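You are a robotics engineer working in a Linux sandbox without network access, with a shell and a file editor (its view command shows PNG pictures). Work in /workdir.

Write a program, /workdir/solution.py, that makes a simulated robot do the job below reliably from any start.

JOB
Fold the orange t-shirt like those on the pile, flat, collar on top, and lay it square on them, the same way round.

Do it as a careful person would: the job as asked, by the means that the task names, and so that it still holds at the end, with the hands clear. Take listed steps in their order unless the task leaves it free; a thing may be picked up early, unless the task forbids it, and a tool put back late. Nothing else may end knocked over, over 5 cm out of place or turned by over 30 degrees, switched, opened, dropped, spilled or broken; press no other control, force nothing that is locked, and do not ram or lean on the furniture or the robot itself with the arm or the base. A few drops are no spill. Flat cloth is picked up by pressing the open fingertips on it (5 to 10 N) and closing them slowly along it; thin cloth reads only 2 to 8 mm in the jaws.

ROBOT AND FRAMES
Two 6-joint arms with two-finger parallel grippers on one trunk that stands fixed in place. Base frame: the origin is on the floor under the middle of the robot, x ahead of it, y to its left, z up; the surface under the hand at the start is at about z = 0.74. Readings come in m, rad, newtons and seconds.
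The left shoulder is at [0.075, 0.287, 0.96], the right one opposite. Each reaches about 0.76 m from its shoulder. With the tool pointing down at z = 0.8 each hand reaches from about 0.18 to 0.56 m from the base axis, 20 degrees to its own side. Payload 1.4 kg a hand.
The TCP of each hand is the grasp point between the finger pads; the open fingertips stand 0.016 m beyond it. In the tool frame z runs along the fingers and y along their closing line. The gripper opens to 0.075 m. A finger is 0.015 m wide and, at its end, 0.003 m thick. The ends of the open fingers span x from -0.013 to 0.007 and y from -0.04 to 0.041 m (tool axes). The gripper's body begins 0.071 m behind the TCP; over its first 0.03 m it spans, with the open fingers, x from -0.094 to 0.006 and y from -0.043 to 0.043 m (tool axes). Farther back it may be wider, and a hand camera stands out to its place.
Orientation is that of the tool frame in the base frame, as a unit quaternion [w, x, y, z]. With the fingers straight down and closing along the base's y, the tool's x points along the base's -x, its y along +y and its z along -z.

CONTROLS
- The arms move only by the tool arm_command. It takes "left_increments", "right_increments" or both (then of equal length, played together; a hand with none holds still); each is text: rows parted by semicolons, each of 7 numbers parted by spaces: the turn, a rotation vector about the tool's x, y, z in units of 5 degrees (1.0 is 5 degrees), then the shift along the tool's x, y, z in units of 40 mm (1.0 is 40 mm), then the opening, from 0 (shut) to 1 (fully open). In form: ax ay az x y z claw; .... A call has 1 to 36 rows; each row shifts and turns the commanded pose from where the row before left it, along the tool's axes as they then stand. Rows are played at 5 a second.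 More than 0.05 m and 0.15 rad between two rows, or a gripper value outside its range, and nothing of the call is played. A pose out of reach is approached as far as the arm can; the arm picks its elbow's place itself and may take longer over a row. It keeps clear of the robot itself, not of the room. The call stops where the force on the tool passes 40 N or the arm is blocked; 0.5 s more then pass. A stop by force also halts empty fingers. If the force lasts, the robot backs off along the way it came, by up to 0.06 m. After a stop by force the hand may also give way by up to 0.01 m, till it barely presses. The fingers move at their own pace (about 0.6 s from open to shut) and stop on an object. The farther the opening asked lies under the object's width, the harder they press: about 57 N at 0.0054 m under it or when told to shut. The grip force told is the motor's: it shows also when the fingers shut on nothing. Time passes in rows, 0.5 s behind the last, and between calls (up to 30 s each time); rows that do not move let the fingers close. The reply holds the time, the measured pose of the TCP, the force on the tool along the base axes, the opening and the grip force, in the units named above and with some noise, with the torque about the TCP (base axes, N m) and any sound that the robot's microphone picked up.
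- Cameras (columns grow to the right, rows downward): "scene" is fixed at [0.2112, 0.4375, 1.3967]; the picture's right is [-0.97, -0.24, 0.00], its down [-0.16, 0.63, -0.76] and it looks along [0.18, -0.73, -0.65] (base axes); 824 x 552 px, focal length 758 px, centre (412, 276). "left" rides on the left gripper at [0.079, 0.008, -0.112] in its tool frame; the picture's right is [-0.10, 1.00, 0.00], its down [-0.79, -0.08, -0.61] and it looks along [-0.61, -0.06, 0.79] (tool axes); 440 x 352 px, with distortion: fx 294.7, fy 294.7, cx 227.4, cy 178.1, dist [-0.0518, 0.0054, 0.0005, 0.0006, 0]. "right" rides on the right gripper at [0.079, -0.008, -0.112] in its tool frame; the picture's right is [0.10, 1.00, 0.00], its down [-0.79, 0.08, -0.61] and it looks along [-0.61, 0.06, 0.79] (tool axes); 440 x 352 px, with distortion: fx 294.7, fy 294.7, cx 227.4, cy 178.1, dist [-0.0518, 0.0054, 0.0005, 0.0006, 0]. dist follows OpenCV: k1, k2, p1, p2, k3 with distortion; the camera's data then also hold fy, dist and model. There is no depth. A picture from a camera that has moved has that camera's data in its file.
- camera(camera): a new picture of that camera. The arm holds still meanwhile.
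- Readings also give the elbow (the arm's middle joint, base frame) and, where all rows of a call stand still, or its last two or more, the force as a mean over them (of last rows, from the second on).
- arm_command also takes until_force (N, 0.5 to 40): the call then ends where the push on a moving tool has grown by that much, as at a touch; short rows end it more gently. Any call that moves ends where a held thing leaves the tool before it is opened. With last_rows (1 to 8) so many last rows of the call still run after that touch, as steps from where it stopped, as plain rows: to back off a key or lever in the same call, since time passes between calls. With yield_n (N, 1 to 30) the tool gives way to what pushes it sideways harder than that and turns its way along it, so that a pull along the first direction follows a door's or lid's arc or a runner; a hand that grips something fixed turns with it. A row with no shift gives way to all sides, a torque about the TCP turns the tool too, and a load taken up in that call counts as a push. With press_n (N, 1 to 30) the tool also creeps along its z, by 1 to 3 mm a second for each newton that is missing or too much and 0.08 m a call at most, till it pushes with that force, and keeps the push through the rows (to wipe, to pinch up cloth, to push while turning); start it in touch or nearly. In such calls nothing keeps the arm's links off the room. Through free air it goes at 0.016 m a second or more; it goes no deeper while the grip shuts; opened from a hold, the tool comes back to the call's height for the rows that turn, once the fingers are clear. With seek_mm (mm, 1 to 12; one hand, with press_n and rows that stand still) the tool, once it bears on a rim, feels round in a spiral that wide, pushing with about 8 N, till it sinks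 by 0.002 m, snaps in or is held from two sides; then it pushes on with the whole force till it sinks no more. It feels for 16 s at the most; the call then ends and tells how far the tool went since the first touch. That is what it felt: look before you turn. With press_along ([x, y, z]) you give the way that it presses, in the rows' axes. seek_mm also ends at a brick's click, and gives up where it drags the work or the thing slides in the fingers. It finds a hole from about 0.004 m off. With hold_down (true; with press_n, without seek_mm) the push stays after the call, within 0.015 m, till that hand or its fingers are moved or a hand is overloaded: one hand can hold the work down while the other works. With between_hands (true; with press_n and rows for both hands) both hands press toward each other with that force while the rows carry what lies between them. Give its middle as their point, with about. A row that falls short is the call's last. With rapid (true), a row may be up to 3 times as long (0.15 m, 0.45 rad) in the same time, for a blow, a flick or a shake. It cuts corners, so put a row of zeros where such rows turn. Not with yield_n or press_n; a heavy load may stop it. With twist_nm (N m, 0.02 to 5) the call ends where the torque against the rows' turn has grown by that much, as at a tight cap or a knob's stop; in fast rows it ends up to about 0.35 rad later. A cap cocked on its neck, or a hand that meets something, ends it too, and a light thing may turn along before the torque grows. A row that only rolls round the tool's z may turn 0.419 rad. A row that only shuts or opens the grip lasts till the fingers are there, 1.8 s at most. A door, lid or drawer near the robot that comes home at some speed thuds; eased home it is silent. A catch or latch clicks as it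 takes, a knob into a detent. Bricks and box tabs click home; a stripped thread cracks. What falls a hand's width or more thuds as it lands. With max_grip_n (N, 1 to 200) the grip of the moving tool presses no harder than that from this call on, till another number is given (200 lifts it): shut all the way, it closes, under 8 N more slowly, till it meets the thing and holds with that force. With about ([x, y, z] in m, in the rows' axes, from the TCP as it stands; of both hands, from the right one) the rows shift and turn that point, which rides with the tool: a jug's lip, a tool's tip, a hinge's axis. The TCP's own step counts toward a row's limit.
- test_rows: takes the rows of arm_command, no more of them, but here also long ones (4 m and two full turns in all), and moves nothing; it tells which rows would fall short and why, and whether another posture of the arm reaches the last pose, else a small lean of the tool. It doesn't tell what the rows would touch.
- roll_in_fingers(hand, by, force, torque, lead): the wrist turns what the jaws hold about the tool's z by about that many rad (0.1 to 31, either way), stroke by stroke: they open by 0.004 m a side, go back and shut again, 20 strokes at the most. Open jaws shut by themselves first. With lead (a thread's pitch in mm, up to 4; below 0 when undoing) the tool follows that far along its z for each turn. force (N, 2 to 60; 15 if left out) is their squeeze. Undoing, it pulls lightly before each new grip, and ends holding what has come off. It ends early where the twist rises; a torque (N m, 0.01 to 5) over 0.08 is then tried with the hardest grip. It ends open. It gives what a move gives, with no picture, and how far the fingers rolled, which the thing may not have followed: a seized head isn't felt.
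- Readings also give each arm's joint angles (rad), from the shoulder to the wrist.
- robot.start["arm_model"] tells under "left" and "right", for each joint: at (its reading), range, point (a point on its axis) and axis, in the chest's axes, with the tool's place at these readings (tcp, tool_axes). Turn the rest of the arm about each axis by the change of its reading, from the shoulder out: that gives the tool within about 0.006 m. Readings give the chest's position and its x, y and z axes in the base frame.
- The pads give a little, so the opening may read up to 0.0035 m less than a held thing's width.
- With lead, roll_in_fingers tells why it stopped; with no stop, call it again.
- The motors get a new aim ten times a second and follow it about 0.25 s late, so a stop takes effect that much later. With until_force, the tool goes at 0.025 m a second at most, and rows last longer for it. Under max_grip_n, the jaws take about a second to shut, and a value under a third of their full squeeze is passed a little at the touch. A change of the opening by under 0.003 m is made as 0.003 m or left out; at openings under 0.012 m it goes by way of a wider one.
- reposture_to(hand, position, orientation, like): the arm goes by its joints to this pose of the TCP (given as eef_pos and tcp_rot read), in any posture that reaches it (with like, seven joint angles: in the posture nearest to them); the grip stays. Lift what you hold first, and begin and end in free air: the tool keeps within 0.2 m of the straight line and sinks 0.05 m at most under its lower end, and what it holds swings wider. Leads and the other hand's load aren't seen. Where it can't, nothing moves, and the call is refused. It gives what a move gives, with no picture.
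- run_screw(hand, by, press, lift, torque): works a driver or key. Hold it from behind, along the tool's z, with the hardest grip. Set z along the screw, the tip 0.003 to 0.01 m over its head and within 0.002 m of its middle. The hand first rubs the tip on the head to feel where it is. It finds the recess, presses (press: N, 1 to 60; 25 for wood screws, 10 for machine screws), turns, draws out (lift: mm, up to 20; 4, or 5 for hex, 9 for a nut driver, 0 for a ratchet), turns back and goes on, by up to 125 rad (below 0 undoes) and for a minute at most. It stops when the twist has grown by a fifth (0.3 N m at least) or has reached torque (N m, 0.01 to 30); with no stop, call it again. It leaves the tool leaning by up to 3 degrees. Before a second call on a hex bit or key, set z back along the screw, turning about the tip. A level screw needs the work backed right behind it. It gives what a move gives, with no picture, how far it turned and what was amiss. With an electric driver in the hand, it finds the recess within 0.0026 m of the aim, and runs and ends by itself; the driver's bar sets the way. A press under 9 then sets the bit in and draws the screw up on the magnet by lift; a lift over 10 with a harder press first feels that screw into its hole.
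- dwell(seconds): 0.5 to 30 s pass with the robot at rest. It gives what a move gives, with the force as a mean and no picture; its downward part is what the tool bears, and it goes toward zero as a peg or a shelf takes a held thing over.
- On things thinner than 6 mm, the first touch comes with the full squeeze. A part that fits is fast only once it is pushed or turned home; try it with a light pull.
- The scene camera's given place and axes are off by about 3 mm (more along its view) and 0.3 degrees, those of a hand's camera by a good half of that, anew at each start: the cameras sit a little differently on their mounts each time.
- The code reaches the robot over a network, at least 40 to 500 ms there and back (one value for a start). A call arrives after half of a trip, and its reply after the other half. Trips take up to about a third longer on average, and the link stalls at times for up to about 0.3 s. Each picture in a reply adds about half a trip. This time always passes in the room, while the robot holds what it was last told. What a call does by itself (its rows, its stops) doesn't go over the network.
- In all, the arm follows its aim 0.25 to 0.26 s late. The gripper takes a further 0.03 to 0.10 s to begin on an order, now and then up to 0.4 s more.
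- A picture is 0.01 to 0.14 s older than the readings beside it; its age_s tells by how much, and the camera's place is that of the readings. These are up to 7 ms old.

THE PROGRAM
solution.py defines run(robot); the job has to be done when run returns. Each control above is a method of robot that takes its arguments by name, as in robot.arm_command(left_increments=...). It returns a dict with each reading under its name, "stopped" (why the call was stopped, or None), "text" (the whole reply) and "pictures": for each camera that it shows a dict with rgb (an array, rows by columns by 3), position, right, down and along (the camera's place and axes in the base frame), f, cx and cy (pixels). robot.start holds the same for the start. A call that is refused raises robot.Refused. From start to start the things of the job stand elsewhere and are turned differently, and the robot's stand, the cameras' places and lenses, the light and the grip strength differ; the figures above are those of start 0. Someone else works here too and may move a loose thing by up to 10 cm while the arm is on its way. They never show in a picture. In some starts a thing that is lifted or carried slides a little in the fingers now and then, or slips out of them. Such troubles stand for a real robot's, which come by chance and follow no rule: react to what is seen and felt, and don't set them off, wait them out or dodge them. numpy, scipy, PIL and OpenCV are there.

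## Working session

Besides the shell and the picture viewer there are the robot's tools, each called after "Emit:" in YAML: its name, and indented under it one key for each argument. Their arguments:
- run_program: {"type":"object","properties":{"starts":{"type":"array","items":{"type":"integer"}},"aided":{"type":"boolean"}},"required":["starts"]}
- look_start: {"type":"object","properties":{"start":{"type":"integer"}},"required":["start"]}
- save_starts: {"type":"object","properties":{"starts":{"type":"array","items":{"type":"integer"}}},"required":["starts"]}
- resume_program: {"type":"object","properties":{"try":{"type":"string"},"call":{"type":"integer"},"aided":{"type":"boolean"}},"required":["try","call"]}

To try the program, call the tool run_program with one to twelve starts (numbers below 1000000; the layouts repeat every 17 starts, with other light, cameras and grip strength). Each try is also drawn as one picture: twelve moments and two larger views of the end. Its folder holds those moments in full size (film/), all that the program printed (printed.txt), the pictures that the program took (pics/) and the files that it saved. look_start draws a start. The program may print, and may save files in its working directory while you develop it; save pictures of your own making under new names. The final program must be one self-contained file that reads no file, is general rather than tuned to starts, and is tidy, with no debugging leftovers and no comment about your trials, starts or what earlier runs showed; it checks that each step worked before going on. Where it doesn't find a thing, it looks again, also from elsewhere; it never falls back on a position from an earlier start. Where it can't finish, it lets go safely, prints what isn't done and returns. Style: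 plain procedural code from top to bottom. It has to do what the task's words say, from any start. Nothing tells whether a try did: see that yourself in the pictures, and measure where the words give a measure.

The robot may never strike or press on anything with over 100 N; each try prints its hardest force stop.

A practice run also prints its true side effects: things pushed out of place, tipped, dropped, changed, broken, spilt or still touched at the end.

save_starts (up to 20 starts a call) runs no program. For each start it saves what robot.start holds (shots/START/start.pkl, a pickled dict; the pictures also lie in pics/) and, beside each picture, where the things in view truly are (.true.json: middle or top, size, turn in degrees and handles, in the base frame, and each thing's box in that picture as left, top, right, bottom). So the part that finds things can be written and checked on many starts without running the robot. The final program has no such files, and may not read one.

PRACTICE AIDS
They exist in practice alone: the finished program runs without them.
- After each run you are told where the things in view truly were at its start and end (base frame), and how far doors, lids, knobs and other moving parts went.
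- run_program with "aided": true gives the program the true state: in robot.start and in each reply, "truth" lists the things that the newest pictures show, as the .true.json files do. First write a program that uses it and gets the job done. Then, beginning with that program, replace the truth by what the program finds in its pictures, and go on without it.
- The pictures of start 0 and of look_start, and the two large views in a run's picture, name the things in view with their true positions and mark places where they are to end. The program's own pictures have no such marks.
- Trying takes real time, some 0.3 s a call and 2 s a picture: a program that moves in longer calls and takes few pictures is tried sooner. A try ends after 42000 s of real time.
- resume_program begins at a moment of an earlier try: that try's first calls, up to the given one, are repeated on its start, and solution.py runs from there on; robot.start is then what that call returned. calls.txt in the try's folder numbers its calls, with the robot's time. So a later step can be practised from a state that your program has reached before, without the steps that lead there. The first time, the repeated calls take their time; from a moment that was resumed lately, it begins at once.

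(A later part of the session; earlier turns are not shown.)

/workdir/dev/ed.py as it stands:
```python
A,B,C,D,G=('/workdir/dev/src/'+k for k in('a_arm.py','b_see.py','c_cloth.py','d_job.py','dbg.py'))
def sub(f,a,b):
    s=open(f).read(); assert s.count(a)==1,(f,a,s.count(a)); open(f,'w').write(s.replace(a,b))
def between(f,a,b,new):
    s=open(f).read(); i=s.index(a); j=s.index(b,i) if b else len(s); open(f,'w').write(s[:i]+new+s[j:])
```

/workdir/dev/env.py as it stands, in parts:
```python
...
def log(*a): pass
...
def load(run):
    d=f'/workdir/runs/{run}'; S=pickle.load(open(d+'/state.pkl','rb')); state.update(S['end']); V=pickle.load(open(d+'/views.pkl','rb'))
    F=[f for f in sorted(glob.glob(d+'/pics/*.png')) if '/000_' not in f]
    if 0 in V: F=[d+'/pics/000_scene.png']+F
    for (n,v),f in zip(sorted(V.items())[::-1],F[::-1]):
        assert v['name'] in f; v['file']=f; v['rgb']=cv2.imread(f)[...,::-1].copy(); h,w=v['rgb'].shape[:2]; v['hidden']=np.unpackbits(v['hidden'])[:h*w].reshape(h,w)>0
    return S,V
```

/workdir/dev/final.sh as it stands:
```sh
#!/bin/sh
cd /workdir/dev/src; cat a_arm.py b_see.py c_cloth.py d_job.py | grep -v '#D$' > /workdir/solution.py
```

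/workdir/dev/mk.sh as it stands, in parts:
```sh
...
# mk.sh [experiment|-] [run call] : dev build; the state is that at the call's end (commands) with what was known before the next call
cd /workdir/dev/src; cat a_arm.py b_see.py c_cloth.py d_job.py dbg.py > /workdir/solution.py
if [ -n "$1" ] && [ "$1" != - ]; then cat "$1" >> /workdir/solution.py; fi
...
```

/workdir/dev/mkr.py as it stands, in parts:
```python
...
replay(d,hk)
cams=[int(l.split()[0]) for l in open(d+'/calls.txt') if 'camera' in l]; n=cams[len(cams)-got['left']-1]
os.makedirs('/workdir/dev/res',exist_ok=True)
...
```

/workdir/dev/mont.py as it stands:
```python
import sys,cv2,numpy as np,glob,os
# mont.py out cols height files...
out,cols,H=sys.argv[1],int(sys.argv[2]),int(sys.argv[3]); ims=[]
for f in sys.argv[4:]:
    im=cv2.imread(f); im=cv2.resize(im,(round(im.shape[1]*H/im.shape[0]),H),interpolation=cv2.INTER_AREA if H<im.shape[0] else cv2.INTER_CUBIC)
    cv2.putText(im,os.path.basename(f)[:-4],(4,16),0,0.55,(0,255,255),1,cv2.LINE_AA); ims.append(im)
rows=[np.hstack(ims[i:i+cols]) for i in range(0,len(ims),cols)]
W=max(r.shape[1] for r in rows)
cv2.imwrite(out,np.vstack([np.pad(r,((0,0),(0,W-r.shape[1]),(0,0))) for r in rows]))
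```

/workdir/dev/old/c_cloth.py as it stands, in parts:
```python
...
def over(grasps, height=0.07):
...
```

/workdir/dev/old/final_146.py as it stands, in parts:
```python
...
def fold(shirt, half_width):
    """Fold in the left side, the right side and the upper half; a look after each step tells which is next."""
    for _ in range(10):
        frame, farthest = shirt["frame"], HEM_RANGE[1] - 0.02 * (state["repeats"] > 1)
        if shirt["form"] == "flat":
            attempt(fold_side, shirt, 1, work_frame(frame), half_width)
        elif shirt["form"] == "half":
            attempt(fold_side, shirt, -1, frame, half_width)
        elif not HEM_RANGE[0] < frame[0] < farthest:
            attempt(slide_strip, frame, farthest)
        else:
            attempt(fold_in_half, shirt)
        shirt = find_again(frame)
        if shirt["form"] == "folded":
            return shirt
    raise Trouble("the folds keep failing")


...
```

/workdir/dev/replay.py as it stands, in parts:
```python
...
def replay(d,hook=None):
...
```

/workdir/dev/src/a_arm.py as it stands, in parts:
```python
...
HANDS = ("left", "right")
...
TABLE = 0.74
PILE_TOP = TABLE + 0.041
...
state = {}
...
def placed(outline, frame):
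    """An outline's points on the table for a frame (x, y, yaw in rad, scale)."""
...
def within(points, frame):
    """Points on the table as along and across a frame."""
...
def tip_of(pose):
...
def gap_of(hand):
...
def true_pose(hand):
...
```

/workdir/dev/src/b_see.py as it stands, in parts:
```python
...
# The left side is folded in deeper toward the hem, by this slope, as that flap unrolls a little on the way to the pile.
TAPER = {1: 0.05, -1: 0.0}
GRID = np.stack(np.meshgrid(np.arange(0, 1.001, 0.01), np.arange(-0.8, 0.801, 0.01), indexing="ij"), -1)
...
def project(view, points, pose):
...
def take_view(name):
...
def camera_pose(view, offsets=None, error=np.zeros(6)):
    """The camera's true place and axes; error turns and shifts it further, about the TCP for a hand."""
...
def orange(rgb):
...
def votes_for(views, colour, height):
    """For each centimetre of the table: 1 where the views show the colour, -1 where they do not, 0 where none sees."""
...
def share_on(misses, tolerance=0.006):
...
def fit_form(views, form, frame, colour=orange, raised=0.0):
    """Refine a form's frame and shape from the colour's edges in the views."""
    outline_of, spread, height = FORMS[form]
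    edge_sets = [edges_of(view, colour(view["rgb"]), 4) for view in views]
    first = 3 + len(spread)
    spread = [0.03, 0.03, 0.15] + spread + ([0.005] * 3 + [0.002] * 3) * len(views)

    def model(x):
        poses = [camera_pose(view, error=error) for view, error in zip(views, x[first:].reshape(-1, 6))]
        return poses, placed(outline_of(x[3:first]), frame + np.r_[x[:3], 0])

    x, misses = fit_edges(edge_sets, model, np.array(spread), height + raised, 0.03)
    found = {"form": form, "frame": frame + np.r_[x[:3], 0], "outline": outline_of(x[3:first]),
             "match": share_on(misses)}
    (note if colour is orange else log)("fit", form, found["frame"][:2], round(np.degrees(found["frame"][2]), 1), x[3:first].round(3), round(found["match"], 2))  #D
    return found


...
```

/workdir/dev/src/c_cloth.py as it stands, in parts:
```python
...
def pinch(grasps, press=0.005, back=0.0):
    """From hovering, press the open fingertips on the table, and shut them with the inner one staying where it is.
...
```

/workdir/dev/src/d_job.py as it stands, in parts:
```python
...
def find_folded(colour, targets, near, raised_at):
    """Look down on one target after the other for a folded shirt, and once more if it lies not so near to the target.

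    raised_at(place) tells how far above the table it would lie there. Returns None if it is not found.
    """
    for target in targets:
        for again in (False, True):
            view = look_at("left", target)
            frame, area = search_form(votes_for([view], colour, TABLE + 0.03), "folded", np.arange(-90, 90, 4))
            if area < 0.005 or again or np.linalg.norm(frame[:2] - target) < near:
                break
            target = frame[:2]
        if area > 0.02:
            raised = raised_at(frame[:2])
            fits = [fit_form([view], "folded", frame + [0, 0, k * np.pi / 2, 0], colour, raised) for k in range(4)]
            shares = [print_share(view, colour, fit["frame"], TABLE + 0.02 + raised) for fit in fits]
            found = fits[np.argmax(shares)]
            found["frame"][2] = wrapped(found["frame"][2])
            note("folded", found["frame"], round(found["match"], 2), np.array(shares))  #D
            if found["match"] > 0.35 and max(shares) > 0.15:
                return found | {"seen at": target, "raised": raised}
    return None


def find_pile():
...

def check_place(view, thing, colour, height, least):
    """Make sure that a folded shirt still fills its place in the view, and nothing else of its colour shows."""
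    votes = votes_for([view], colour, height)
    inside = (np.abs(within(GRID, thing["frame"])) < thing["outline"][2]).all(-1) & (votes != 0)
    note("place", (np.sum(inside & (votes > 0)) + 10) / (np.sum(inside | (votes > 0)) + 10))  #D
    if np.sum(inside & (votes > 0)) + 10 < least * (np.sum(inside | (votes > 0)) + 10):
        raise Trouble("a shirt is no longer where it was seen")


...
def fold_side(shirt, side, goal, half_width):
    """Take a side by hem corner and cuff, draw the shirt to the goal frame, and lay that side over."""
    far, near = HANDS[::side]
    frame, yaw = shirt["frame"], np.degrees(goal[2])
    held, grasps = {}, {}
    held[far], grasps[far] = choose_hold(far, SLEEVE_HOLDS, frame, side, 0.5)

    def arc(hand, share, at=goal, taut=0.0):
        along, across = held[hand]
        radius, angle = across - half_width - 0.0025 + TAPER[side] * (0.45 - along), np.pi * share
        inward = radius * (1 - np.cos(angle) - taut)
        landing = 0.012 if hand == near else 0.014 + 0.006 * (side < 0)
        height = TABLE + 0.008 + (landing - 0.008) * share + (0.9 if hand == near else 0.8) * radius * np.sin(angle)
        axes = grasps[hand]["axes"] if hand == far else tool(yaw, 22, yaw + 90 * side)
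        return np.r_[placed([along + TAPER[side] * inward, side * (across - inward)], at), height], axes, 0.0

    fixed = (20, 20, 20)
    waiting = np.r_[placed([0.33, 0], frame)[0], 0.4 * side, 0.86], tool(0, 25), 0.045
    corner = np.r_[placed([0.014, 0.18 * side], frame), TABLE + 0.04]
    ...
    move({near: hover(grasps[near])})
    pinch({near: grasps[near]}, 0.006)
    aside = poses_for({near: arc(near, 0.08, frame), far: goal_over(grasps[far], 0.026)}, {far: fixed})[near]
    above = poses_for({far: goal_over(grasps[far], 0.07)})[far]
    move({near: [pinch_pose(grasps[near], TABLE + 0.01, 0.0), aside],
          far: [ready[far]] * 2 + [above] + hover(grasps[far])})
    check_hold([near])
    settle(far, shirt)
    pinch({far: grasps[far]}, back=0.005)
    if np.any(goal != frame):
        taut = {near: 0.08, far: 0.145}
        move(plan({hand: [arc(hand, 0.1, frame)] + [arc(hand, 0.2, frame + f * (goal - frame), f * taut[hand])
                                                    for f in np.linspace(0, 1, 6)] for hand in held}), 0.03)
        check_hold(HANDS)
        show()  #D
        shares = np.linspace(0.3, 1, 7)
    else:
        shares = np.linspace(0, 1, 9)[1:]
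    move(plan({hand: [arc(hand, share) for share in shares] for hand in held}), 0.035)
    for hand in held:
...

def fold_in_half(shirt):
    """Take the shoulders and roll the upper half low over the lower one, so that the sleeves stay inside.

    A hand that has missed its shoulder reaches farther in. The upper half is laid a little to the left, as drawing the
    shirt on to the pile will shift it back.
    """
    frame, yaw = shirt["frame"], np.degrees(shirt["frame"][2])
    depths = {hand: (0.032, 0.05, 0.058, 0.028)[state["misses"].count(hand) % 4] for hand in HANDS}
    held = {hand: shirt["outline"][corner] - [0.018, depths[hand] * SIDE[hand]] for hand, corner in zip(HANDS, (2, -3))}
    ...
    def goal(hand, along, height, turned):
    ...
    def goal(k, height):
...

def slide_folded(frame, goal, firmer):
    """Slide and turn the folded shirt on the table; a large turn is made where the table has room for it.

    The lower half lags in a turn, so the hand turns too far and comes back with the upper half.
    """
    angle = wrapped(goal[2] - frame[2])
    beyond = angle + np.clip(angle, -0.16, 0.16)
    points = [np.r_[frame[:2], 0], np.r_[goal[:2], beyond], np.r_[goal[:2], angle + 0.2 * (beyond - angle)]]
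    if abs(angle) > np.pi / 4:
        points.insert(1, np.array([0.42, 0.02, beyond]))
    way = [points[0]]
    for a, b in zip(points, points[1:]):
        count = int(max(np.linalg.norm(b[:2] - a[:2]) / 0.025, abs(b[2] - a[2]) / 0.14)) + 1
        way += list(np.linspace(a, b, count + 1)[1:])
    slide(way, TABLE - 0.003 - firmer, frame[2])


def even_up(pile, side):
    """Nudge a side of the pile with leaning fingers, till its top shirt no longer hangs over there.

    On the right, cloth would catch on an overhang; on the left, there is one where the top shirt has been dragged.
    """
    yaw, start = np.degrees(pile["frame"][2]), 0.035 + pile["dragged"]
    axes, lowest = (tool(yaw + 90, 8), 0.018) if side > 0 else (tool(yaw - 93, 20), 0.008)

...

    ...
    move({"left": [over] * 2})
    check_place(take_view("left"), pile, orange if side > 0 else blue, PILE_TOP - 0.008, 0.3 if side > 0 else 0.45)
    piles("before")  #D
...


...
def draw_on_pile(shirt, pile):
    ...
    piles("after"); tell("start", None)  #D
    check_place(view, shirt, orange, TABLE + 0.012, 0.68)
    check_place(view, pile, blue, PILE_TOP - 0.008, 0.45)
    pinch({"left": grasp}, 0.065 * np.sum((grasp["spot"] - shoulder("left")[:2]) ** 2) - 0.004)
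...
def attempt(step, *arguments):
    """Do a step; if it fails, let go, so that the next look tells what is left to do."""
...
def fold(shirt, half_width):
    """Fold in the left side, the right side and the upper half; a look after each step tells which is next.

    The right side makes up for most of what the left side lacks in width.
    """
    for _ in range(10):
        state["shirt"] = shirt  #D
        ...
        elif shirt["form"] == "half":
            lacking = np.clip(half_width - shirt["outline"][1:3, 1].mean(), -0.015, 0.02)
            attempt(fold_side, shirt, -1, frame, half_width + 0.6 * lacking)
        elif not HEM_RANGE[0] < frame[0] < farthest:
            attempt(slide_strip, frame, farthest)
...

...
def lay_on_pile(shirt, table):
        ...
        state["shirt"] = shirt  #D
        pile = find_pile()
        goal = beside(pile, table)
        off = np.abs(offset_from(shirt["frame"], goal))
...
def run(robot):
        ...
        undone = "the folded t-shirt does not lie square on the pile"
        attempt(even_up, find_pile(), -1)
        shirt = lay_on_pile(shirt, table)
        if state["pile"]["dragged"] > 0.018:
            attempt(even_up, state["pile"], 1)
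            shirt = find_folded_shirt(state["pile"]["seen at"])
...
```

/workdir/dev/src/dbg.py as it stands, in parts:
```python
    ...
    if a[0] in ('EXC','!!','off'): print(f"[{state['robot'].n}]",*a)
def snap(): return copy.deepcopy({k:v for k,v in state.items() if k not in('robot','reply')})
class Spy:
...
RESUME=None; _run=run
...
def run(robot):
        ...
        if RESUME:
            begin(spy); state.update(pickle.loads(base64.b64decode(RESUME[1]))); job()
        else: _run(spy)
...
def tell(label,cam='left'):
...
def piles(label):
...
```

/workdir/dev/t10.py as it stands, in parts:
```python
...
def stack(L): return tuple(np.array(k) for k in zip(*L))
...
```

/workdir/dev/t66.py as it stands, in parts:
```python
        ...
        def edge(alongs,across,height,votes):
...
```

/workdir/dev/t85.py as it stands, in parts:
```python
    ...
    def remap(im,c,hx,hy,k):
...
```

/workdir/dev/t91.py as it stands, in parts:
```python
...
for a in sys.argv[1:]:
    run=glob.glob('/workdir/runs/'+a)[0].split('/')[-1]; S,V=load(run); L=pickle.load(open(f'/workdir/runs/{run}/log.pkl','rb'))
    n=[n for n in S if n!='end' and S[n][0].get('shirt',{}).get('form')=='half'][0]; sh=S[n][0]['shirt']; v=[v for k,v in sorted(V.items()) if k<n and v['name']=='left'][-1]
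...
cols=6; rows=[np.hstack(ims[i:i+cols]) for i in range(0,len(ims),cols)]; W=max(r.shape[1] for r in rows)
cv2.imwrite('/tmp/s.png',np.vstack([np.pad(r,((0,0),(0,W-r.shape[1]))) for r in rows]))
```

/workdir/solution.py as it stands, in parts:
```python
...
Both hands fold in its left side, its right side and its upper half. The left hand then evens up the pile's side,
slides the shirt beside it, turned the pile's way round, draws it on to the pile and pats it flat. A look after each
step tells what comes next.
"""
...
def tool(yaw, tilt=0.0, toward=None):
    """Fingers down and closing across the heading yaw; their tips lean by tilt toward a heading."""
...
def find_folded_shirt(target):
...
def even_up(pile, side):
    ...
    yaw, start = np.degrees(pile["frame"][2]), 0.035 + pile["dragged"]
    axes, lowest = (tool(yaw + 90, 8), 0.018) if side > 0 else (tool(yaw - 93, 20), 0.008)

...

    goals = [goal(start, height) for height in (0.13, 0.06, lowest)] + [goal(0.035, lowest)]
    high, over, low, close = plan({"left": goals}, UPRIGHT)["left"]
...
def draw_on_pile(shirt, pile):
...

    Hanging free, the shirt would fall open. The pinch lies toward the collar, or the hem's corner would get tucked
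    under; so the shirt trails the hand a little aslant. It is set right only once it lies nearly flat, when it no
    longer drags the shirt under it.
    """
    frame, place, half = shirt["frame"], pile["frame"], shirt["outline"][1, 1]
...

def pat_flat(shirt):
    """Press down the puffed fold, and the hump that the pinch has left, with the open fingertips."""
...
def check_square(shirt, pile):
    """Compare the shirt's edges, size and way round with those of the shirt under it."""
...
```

```bash
cd /workdir/dev; cat > t93.py <<'E'
# rectified views: strip, after half fold, before the draw, after the draw, end
from env import *
rows=[]
for a in sys.argv[1:]:
    run=glob.glob('/workdir/runs/'+a)[0].split('/')[-1]; S,V=load(run); L=pickle.load(open(f'/workdir/runs/{run}/log.pkl','rb')); ims=[]
    hf=[n for n,tag,r,_ in L if 'fold_in_half' in tag]; dr=[n for n,tag,r,_ in L if 'draw_on' in tag]; sl=[n for n,tag,r,_ in L if 'slide_folded' in tag]; K=sorted(V)
    st=S[hf[0]][0]['shirt']['frame']; pl=S['end']['pile']['frame']
    for n,fr,z in (([k for k in K if k<hf[0] and V[k]['name']=='right'][-1],np.r_[placed([0.12,0],st),st[2]+np.pi,1],0.746),([k for k in K if k<hf[0] and V[k]['name']=='right'][-1],np.r_[placed([0.36,0],st),st[2]+np.pi,1],0.746),([k for k in K if k>hf[-1] and V[k]['name']=='right'][0],S[sl[0]][0]['shirt']['frame'],0.752),([k for k in K if k>sl[-1]][0],S[dr[0]][0]['shirt']['frame'],0.752),([k for k in K if k>dr[-1]][0],pl,0.795),(K[-1],pl,0.795)):
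        v=V[n]; G=placed(np.stack(np.meshgrid(np.linspace(0.14,-0.14,250),np.linspace(0.14,-0.14,250),indexing='ij'),-1),fr)
        pix=project(v,np.concatenate([G,np.full((*G.shape[:2],1),z)],-1),camera_pose(v)).astype('f4'); im=cv2.remap(v['rgb'],pix[...,0],pix[...,1],cv2.INTER_CUBIC)
        g=im[...,0].astype(float); m=np.median(g[orange(im)]); im=np.clip((g/m-0.5)*360,0,255).astype('u1'); cv2.putText(im,run[-3:],(4,14),0,0.5,255,1,cv2.LINE_AA); ims.append(im)
    rows.append(np.hstack(ims))
cv2.imwrite('/tmp/s.png',np.vstack(rows))
E
python3 t93.py 147*183 147*224 147*215 147*130
```

```text
(no output)
```

View /tmp/s.png

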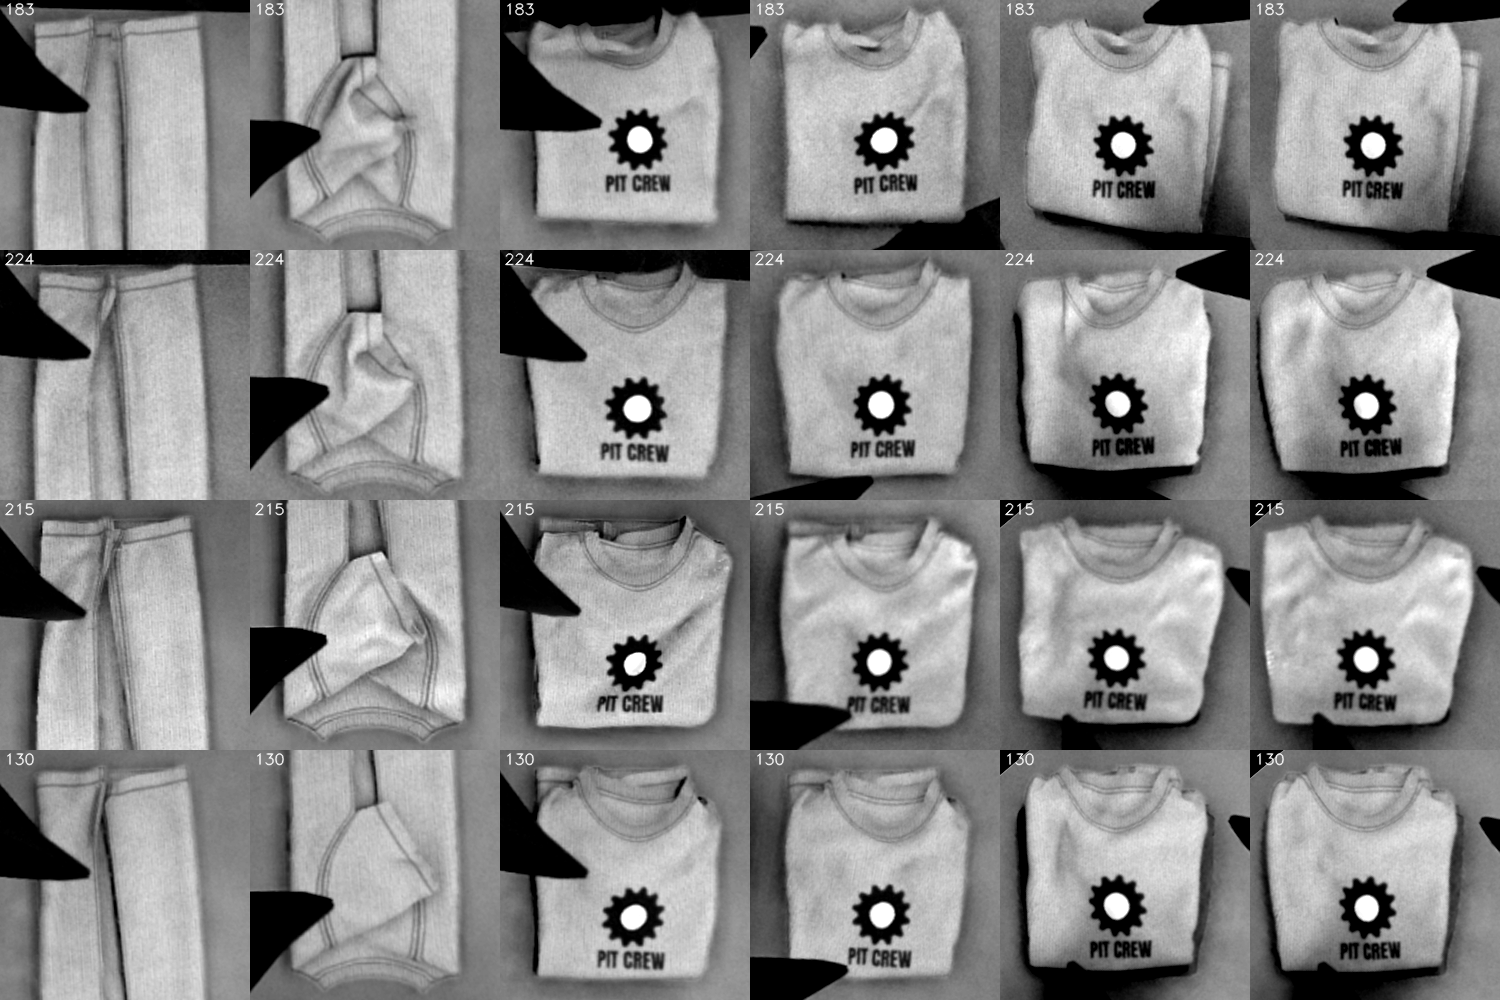

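```bash
cd /workdir/dev; cat > t94.py <<'E'
from env import *
R=[]
for d in [k for a in sys.argv[1:] for k in sorted(glob.glob('/workdir/runs/'+a))]:
    try: L=pickle.load(open(d+'/log.pkl','rb')); S=pickle.load(open(d+'/state.pkl','rb'))
    except Exception: continue
    T=[(n,tag,o) for n,tag,r,_ in L for o in r.get('truth',[]) if 'own_corners' in o]; row=[int(d.split('/')[-1][:3]),int(d.split('start')[1])]
    for form,holds in (('half',(('left',2),('right',1))),('strip',(('right',3),('left',0)))):
        N=[n for n in S if n!='end' and S[n][0].get('shirt',{}).get('form')==form]
        if not N or not T: break
        n=N[0]; sh=S[n][0]['shirt']; F=[k for k in L if k[0]<n and 'fold_side' in k[1] and 'left_finger_gap' in k[2]]; o=[o for k,_,o in T if k<n][-1]
        for hand,i in holds:
            c=within(np.array(o['own_corners']),sh['frame'])[i]; state.update(S[F[-2][0]][0]); state['reply']=F[-2][2]; t=within(tip_of(true_pose(hand)),sh['frame']); s=-1 if form=='half' else 1
            row+=[gap_of(hand)*1e4,s*(c[1]-t[1])*1e3,s*c[1]*1e3]
    if len(row)==14 and row[1]!=212: R.append(row)
R=np.array(R); np.set_printoptions(linewidth=200)
print(R.mean(0).round(1)); print(R.std(0).round(1)); print(np.corrcoef(R.T)[2:,2:].round(2)[[0,3,6,9]])
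for k,name in ((2,'Lsleeve'),(5,'Lhem'),(8,'Rsleeve'),(11,'Rhem')):
    Q=R[np.argsort(R[:,k])]; print(name,[f'{q[:,k].min():.0f}-{q[:,k].max():.0f}: {q[:,k+1].mean():.0f}±{q[:,k+1].std():.0f} {q[:,k+2].mean():.0f}' for q in np.array_split(Q,5)])
print(R[R[:,0]==147][:,1:].round().astype(int))
E
python3 t94.py '089*' '090*' '112*' '125*' '147*'
```

```text
[112.4 170.8  19.5  10.   66.   23.    8.5  13.   20.    5.2  57.9  27.3  19.4 -23.5]
[22.1 31.8  3.9 10.2 13.5  3.6  5.9  8.   3.6  9.6  9.8  3.8  5.9  6.8]
[[ 1.    0.5   0.3  -0.07 -0.18  0.01  0.27  0.47  0.42 -0.1  -0.16 -0.12]
 [-0.07 -0.04 -0.13  1.    0.24  0.18  0.15  0.12  0.16 -0.2   0.04  0.13]
 [ 0.27  0.05 -0.22  0.15 -0.04 -0.01  1.    0.57  0.56  0.05 -0.19 -0.14]
 [-0.1   0.01  0.22 -0.2  -0.25 -0.33  0.05 -0.14 -0.09  1.   -0.04 -0.05]]
Lsleeve ['13-16: 3±13 60', '16-18: 8±9 67', '18-20: 11±6 65', '20-22: 10±4 65', '23-29: 19±9 74']
Lhem ['15-21: 7±5 10', '21-22: 9±5 14', '22-23: 8±6 15', '23-26: 8±5 12', '27-34: 11±8 15']
Rsleeve ['13-16: -8±9 45', '16-19: 6±7 60', '19-21: 9±6 60', '21-22: 9±6 62', '22-33: 11±5 63']
Rhem ['20-24: 18±4 -22', '25-26: 19±5 -24', '26-27: 19±4 -27', '27-30: 22±6 -20', '30-40: 18±9 -25']
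[[130  19  14  77  31  20  30  19  13  66  26  16 -30]
 [132  16  17  82  22   2   5  16 -15  38  27  26 -22]
 [182  18  14  77  21  17  30  20   7  61  25  17 -26]
 [183  13   0  70  22  15  14  16 -21  24  35  12 -41]
 [185  24  25  91  22   6  17  19  11  54  27  21 -28]
 [197  16   9  78  22   8  15  17  -8  46  28  29 -12]
 [200  18  29  95  21  12  13  18  12  57  30  26 -23]
 [215  16 -10  53  20   9  17  16  -4  49  27  16 -26]
 [216  26  22  95  22   5  26  20  15  61  26  20 -27]
 [220  28  19  77  15   7   6  22  15  60  31  29 -23]
 [223  21  16  79  23   0   9  21   7  57  25  21 -27]
 [224  16   8  71  22   8  16  14 -13  37  27  24 -23]]
```

```bash
cd /workdir/dev; cat > /tmp/e.py <<'E'
from ed import *
sub(B,'TAPER = {1: 0.05, -1: 0.0}','TAPER = {1: 0.055, -1: 0.0}')
sub(B,'''             "match": share_on(misses)}''','''             "match": share_on(misses), "colour": colour, "raised": raised}''')
sub(D,'return found | {"seen at": target, "raised": raised}','return found | {"seen at": target}')
sub(D,'''def check_place(view, thing, colour, height, least):''','''def check_place(view, thing, least=0.45):''')
sub(D,'''    votes = votes_for([view], colour, height)
    inside''','''    votes = votes_for([view], thing["colour"], TABLE + 0.012 + thing["raised"])
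    inside''')
sub(D,'check_place(view, shirt, orange, TABLE + 0.012, 0.68)','check_place(view, shirt, 0.68)')
sub(D,'check_place(view, pile, blue, PILE_TOP - 0.008, 0.45)','check_place(view, pile)')
sub(D,'check_place(take_view("left"), pile, orange if side > 0 else blue, PILE_TOP - 0.008, 0.3 if side > 0 else 0.45)','check_place(take_view("left"), uppermost)')
sub(D,'def even_up(pile, side):','def even_up(pile, side, uppermost):')
sub(D,'attempt(even_up, find_pile(), -1)','pile = find_pile()\n        attempt(even_up, pile, -1, pile)')
sub(D,'attempt(even_up, state["pile"], 1)','attempt(even_up, state["pile"], 1, shirt)')
sub(D,'''    """Fold in the left side, the right side and the upper half; a look after each step tells which is next.

    The right side makes up for most of what the left side lacks in width.
    """
''','''    """Fold in the left side, the right side and the upper half; a look after each step tells which is next."""
''')
sub(D,'''            lacking = np.clip(half_width - shirt["outline"][1:3, 1].mean(), -0.015, 0.02)
            attempt(fold_side, shirt, -1, frame, half_width + 0.6 * lacking)
''','''            attempt(fold_side, shirt, -1, frame, half_width)
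''')
sub(D,'''    """Take a side by hem corner and cuff, draw the shirt to the goal frame, and lay that side over."""
    far, near = HANDS[::side]
    frame, yaw = shirt["frame"], np.degrees(goal[2])
    held, grasps = {}, {}
''','''    """Take a side by hem corner and cuff, draw the shirt to the goal frame, and lay that side over.

    The second side makes up for what the first lacks in width. A cuff that reads thin is held nearer to its edge.
    """
    far, near = HANDS[::side]
    frame, yaw = shirt["frame"], np.degrees(goal[2])
    held, grasps, widths = {}, {}, dict.fromkeys(HANDS, half_width)
    if shirt["form"] == "half":
        widths[far] += np.clip(half_width - 0.004 - shirt["outline"][1:3, 1].mean(), -0.012, 0.012)
''')
sub(D,'across - half_width - 0.0025','across - widths[hand] - 0.0025')
sub(D,'''    pinch({far: grasps[far]}, back=0.005)
''','''    pinch({far: grasps[far]}, back=0.005)
    if gap_of(far) < 0.00175:
        held[far] = np.add(held[far], [0, 0.006])
''')
E
PYTHONPATH=.:$PYTHONPATH python3 /tmp/e.py; cat > /tmp/e.py <<'E'
from env import *
for r in ('147_start130','147_start216'):
    S,V=load(r); L=pickle.load(open(f'/workdir/runs/{r}/log.pkl','rb')); n=[n for n,tag,_,_ in L if 'even_up' in tag and n in V][-1]; k=[k for k in V if k<n][-1]
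    sh=fit_form([V[k]],'folded',S['end']['pile']['frame'],orange,0.041); check_place(V[n],sh,0); print(n,k)
for d in sorted(glob.glob('/workdir/runs/147*')):
    L=pickle.load(open(d+'/log.pkl','rb')); F=[k for k in L if 'fold_side' in k[1] and 'left_finger_gap' in k[2]]; o=[]
    for i,k in enumerate(F[:-1]):
        if k[1].startswith('pinch') and max(k[2]['left_finger_gap'],k[2]['right_finger_gap'])<0.01: h='right' if o else 'left'; o.append((k[2][h+'_finger_gap'],F[i+1][2][h+'_finger_gap']))
    print(d[-3:],o)
E
PYTHONPATH=.:$PYTHONPATH python3 /tmp/e.py
```

```text
fit folded [0.392 0.429] 24.6 [-0.011 -0.012  0.001] 0.8
place 0.6533333333333333
124 121
fit folded [0.44  0.476] -2.4 [-0.015 -0.014  0.004] 0.98
place 0.4782608695652174
113 110
130 [(0.0019, 0.0019), (0.0019, 0.0019)]
132 [(0.0016, 0.0016), (0.0016, 0.0016)]
182 [(0.0019, 0.0019), (0.002, 0.002)]
183 [(0.0013, 0.0013), (0.0016, 0.0016)]
185 [(0.0024, 0.0024), (0.0019, 0.0019)]
197 [(0.0016, 0.0016), (0.0017, 0.0017)]
200 [(0.0018, 0.0018), (0.0018, 0.0018)]
215 [(0.0016, 0.0016), (0.0016, 0.0016)]
216 [(0.0027, 0.0026), (0.002, 0.002)]
220 [(0.0028, 0.0028), (0.0022, 0.0022)]
223 [(0.0021, 0.0021), (0.0021, 0.0021)]
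224 [(0.0016, 0.0016), (0.0016, 0.0014)]
```

```bash
cd /workdir/dev; cat > /tmp/e.py <<'E'
from ed import *
sub(D,'axes, lowest = (tool(yaw + 90, 8), 0.018) if side > 0 else (tool(yaw - 93, 20), 0.008)','axes, lowest, match = (tool(yaw + 90, 8), 0.018, 0.25) if side > 0 else (tool(yaw - 93, 20), 0.008, 0.45)')
sub(D,'check_place(take_view("left"), uppermost)','check_place(take_view("left"), uppermost, match)')
sub(D,'def check_place(view, thing, least=0.45):','def check_place(view, thing, least):')
sub(D,'check_place(view, pile)','check_place(view, pile, 0.45)')
E
PYTHONPATH=.:$PYTHONPATH python3 /tmp/e.py
cat > src/x84.py <<'E'
def job():
    pile=state['pile']; pile.update(colour=blue); shirt=find_folded_shirt(pile['seen at']); tell('start',None)
    attempt(even_up,pile,1,shirt); shirt=find_folded_shirt(pile['seen at']); piles('after')
    pat_flat(shirt); check_square(find_folded_shirt(pile['seen at']),pile); piles('last')
E
cat > mkf.py <<'E'
# mkf.py run : append the resume state of a final-build run at the look after the draw
import replay as R,sys,pickle,base64,copy
d='/workdir/runs/'+sys.argv[1]; R.SRC=open(f'/workdir/dev/old/final_{sys.argv[1][:3]}.py').read(); K={}
def hook(G,out,f):
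    def pat(shirt): K.update(copy.deepcopy({k:v for k,v in G['state'].items() if k not in('robot','reply')})); raise SystemError
    G['pat_flat']=pat
R.replay(d,hook); n=[int(l.split()[0]) for l in open(d+'/calls.txt') if 'camera' in l][-2]
open('/workdir/solution.py','a').write(f"RESUME=({n},{base64.b64encode(pickle.dumps(K))!r})\n"); print(n,K['pile']['dragged'])
E
python3 - <<'E'
s=open('/workdir/dev/src/dbg.py').read()
s=s.replace("def snap(): return copy.deepcopy({k:v for k,v in state.items() if k not in('robot','reply')})","def snap(): return copy.deepcopy({k:({a:b for a,b in v.items() if a!='colour'} if k in('pile','shirt') else v) for k,v in state.items() if k not in('robot','reply')})")
s=s.replace("base64.b64decode(RESUME[1]))); job()","base64.b64decode(RESUME[1]))); state.get('pile',{}).update(colour=blue); state.get('shirt',{}).update(colour=orange); job()")
open('/workdir/dev/src/dbg.py','w').write(s)
E
./mk.sh x84.py; python3 mkf.py 146_start223
```

```text
107 0.03650000000000005
```

Emit:
resume_program:
  try: "146_start223"
  call: 107
  aided: true

```text
start 223: the program ran to its end; ended at 267 s after 22 calls; force stops 0; side effects: none; picture: runs/148_start223/film.png
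truly, at the start (base frame, m): orange t-shirt middle [0.436, -0.041, 0.742], its own corners (two of the hem, then the upper outer ends) [[0.176, -0.223, 0.742], [0.177, 0.142, 0.743], [0.563, 0.233, 0.743], [0.562, -0.316, 0.743]], the middle of its top edge [0.66, -0.042, 0.742], 100% lying open; folded blue t-shirt middle [0.388, 0.411, 0.771], turned -61.0 degrees; folded grey t-shirt middle [0.388, 0.412, 0.75], turned -63.0 degrees
truly, at the end (base frame, m): orange t-shirt middle [0.378, 0.405, 0.794], its own corners (two of the hem, then the upper outer ends) [[0.466, 0.471, 0.79], [0.477, 0.443, 0.789], [0.415, 0.467, 0.796], [0.393, 0.381, 0.8]], the middle of its top edge [0.482, 0.456, 0.789], 25% lying open; folded blue t-shirt middle [0.364, 0.417, 0.771], turned -65.0 degrees; folded grey t-shirt middle [0.389, 0.402, 0.75], turned -66.0 degrees
start blue [0, 0] 0 sep 27 ; before blue [0, 0] 0 grey [7, -40] -6; pushed blue [-11, -26] -8 grey [2, -52] -9; after blue [-11, -26] -8 grey [2, -52] -9; top 0.823; top 0.818; [129] off pile [-0.007 -0.01  -3.575] [0.229 0.204]
end blue [-11, -26] -8 [[-128, -115, 45], [81, -155, 66], [115, 28, 65], [-90, 58, 48]] sep 30 top 0.815
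last blue [-11, -26] -8 grey [2, -52] -9;
```

```bash
cd /workdir/dev; grep "even" ../runs/148_start223/log.txt | cut -c1-190; ls ../runs/148_start223/film ../runs/148_start223/pics/*.png | xargs -n1 basename | tr '\n' ' '; python3 mont.py /tmp/m.png 3 330 $(ls ../runs/148_start223/pics/*left.png | tail -7 | head -4) $(ls ../runs/148_start223/pics/*left.png | tail -1) $(ls ../runs/148_start223/film/* | tail -1)
```

```text
[110] travel<even_up<attempt t=230.4 w=1050 n=30 l tip=[0.304 0.582 0.87 ] err=[ 1. -4. -3.] F=[ 0. -0.  1.] gap=0.0747 gf=0
[111] even_up<attempt t=231.6 w=1051 n=3 l tip=[0.305 0.583 0.801] err=[ 2. -3. -2.] F=[0. 0. 1.] gap=0.0747 gf=0
[112] even_up<attempt camera {'camera': 'left'} w=1051
[113] even_up<attempt t=235.4 w=1076 n=15 l tip=[0.335 0.541 0.76 ] err=[ 5.  7. -1.] F=[-2. -0.  1.] gap=0.0747 gf=0
## even [0.007 0.12 ] 0.01837825788596159 0.10256790835712525
[114] even_up<attempt camera {'camera': 'left'} w=1078
[115] even_up<attempt t=237.3 w=1091 n=6 l tip=[0.312 0.591 0.867] err=[11.  3. -5.] F=[ 0.  0. -1.] gap=0.0747 gf=0
137_left.png 139_left.png 143_left.png 145_left.png 149_left.png 155_left.png 159_left.png 162_left.png film: 00_0s.png 01_20s.png 02_36s.png 03_52s.png 04_70s.png 05_89s.png 06_107s.png 07_129s.png 08_161s.png 09_193s.png 10_230s.png 11_267s.png 
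```

View /tmp/m.png

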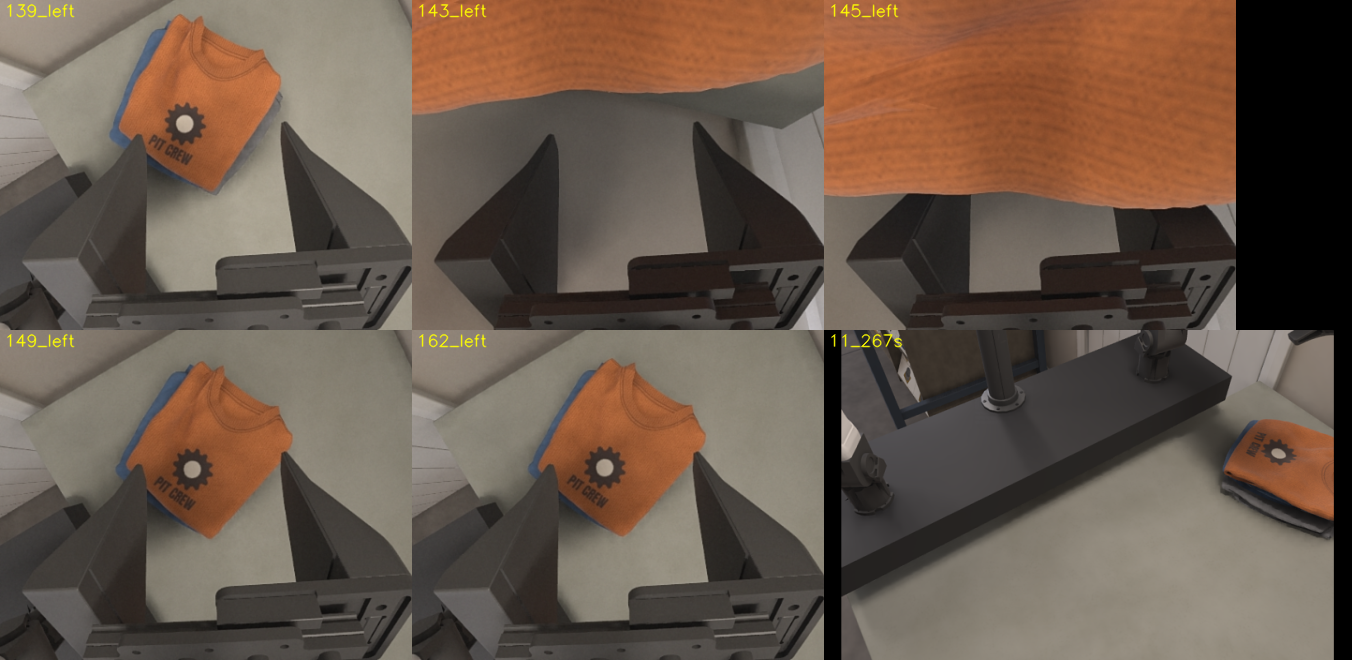

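```bash
cd /workdir/dev; cat > src/x84.py <<'E'
def job():
    pile=state['pile']; pile.update(colour=blue); shirt=find_folded_shirt(pile['seen at']); tell('end',None)
    attempt(even_up,pile,1,shirt); shirt=find_folded_shirt(pile['seen at']); piles('after'); tell('end',None)
E
grep ^RESUME= ../solution.py | tail -1 > res/f223.txt
cat > mkp.sh <<'E'
#!/bin/sh
# mkp.sh state-file [old new ...]
cd /workdir/dev; ./mk.sh x84.py; cat res/$1.txt >> ../solution.py; shift
python3 - "$@" <<'P'
import sys
s=open('/workdir/solution.py').read()
for a,b in zip(sys.argv[1::2],sys.argv[2::2]): assert s.count(a)==1,a; s=s.replace(a,b)
open('/workdir/solution.py','w').write(s)
P
E
chmod +x mkp.sh; ./mkp.sh f223 '(close[0] + 0.025 * heading(yaw - 90 * side), *close[1:])] * 2}, 0.008)' '(close[0] + 0.028 * heading(yaw - 90 * side) + 0.012 * UP, *close[1:])] * 2}, 0.02)' '8), 0.018, 0.25)' '8), 0.011, 0.25)' '[low] + [(close' '[low] * 2 + [(close'
```

```text
(no output)
```

Emit:
resume_program:
  try: "146_start223"
  call: 107
  aided: true

```text
start 223: the program ran to its end; ended at 243 s after 10 calls; force stops 0; side effects: none; picture: runs/149_start223/film.png
truly, at the start (base frame, m): orange t-shirt middle [0.436, -0.041, 0.742], its own corners (two of the hem, then the upper outer ends) [[0.176, -0.223, 0.742], [0.177, 0.142, 0.743], [0.563, 0.233, 0.743], [0.562, -0.316, 0.743]], the middle of its top edge [0.66, -0.042, 0.742], 100% lying open; folded blue t-shirt middle [0.388, 0.411, 0.771], turned -61.0 degrees; folded grey t-shirt middle [0.388, 0.412, 0.75], turned -63.0 degrees
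truly, at the end (base frame, m): orange t-shirt middle [0.38, 0.402, 0.796], its own corners (two of the hem, then the upper outer ends) [[0.469, 0.466, 0.791], [0.478, 0.44, 0.789], [0.415, 0.462, 0.799], [0.394, 0.378, 0.8]], the middle of its top edge [0.481, 0.455, 0.792], 24% lying open; folded blue t-shirt middle [0.366, 0.414, 0.771], turned -64.0 degrees; folded grey t-shirt middle [0.389, 0.403, 0.75], turned -65.0 degrees
end blue [0, 0] 0 [[-104, -104, 60], [107, -114, 67], [113, 66, 49], [-83, 74, 50]] sep 27 top 0.827
before blue [0, 0] 0 grey [7, -40] -6; pushed blue [-11, -30] -7 grey [2, -52] -8; after blue [-11, -30] -7 grey [2, -52] -8; end blue [-11, -30] -7 [[-127, -120, 60], [82, -156, 67], [109, 22, 49], [-84, 54, 49]] sep 28 top 0.827
```

```bash
cd /workdir/dev; cat > /tmp/e.py <<'E'
from ed import *
sub(D,'[goal(0.035, lowest)]','[goal(0.035 - 0.1 * pile["dragged"], lowest)]')
sub(A,'''slides the shirt beside it, turned the pile's way round, draws it on to the pile and pats it flat. A look after each
step tells what comes next.''','''slides the shirt beside it, turned the pile's way round, draws it on to the pile, pushes the pile's top back if that
was dragged along, and pats the shirt flat. A look after each step tells what comes next.''')
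sub(D,'''    Hanging free, the shirt would fall open. The pinch lies toward the collar, or the hem's corner would get tucked
    under; so the shirt trails the hand a little aslant. It is set right only once it lies nearly flat, when it no
    longer drags the shirt under it.
''','''    Hanging free, the shirt would fall open. The pinch is deep enough to hold the far side's sleeve too. It lies toward
    the collar, or the hem's corner would get tucked under; so the shirt trails the hand a little aslant. It is set
    right only once it lies nearly flat, when it no longer drags the shirt under it.
''')
E
PYTHONPATH=.:$PYTHONPATH python3 /tmp/e.py; ./final.sh; awk 'length>120' ../solution.py; python3 fake.py 0 3 4 13 | tail; cp ../solution.py old/final_150.py; cp -r src old/src_150
```

```text
0 folded t=240 {}
3 folded t=237 {'r1': (0.004, 0)}
4 folded t=255 {'r1': (0.005, 0)}
13 folded t=237 {'r1': (0.004, 0), 'r5': (0.011, 0)}
```

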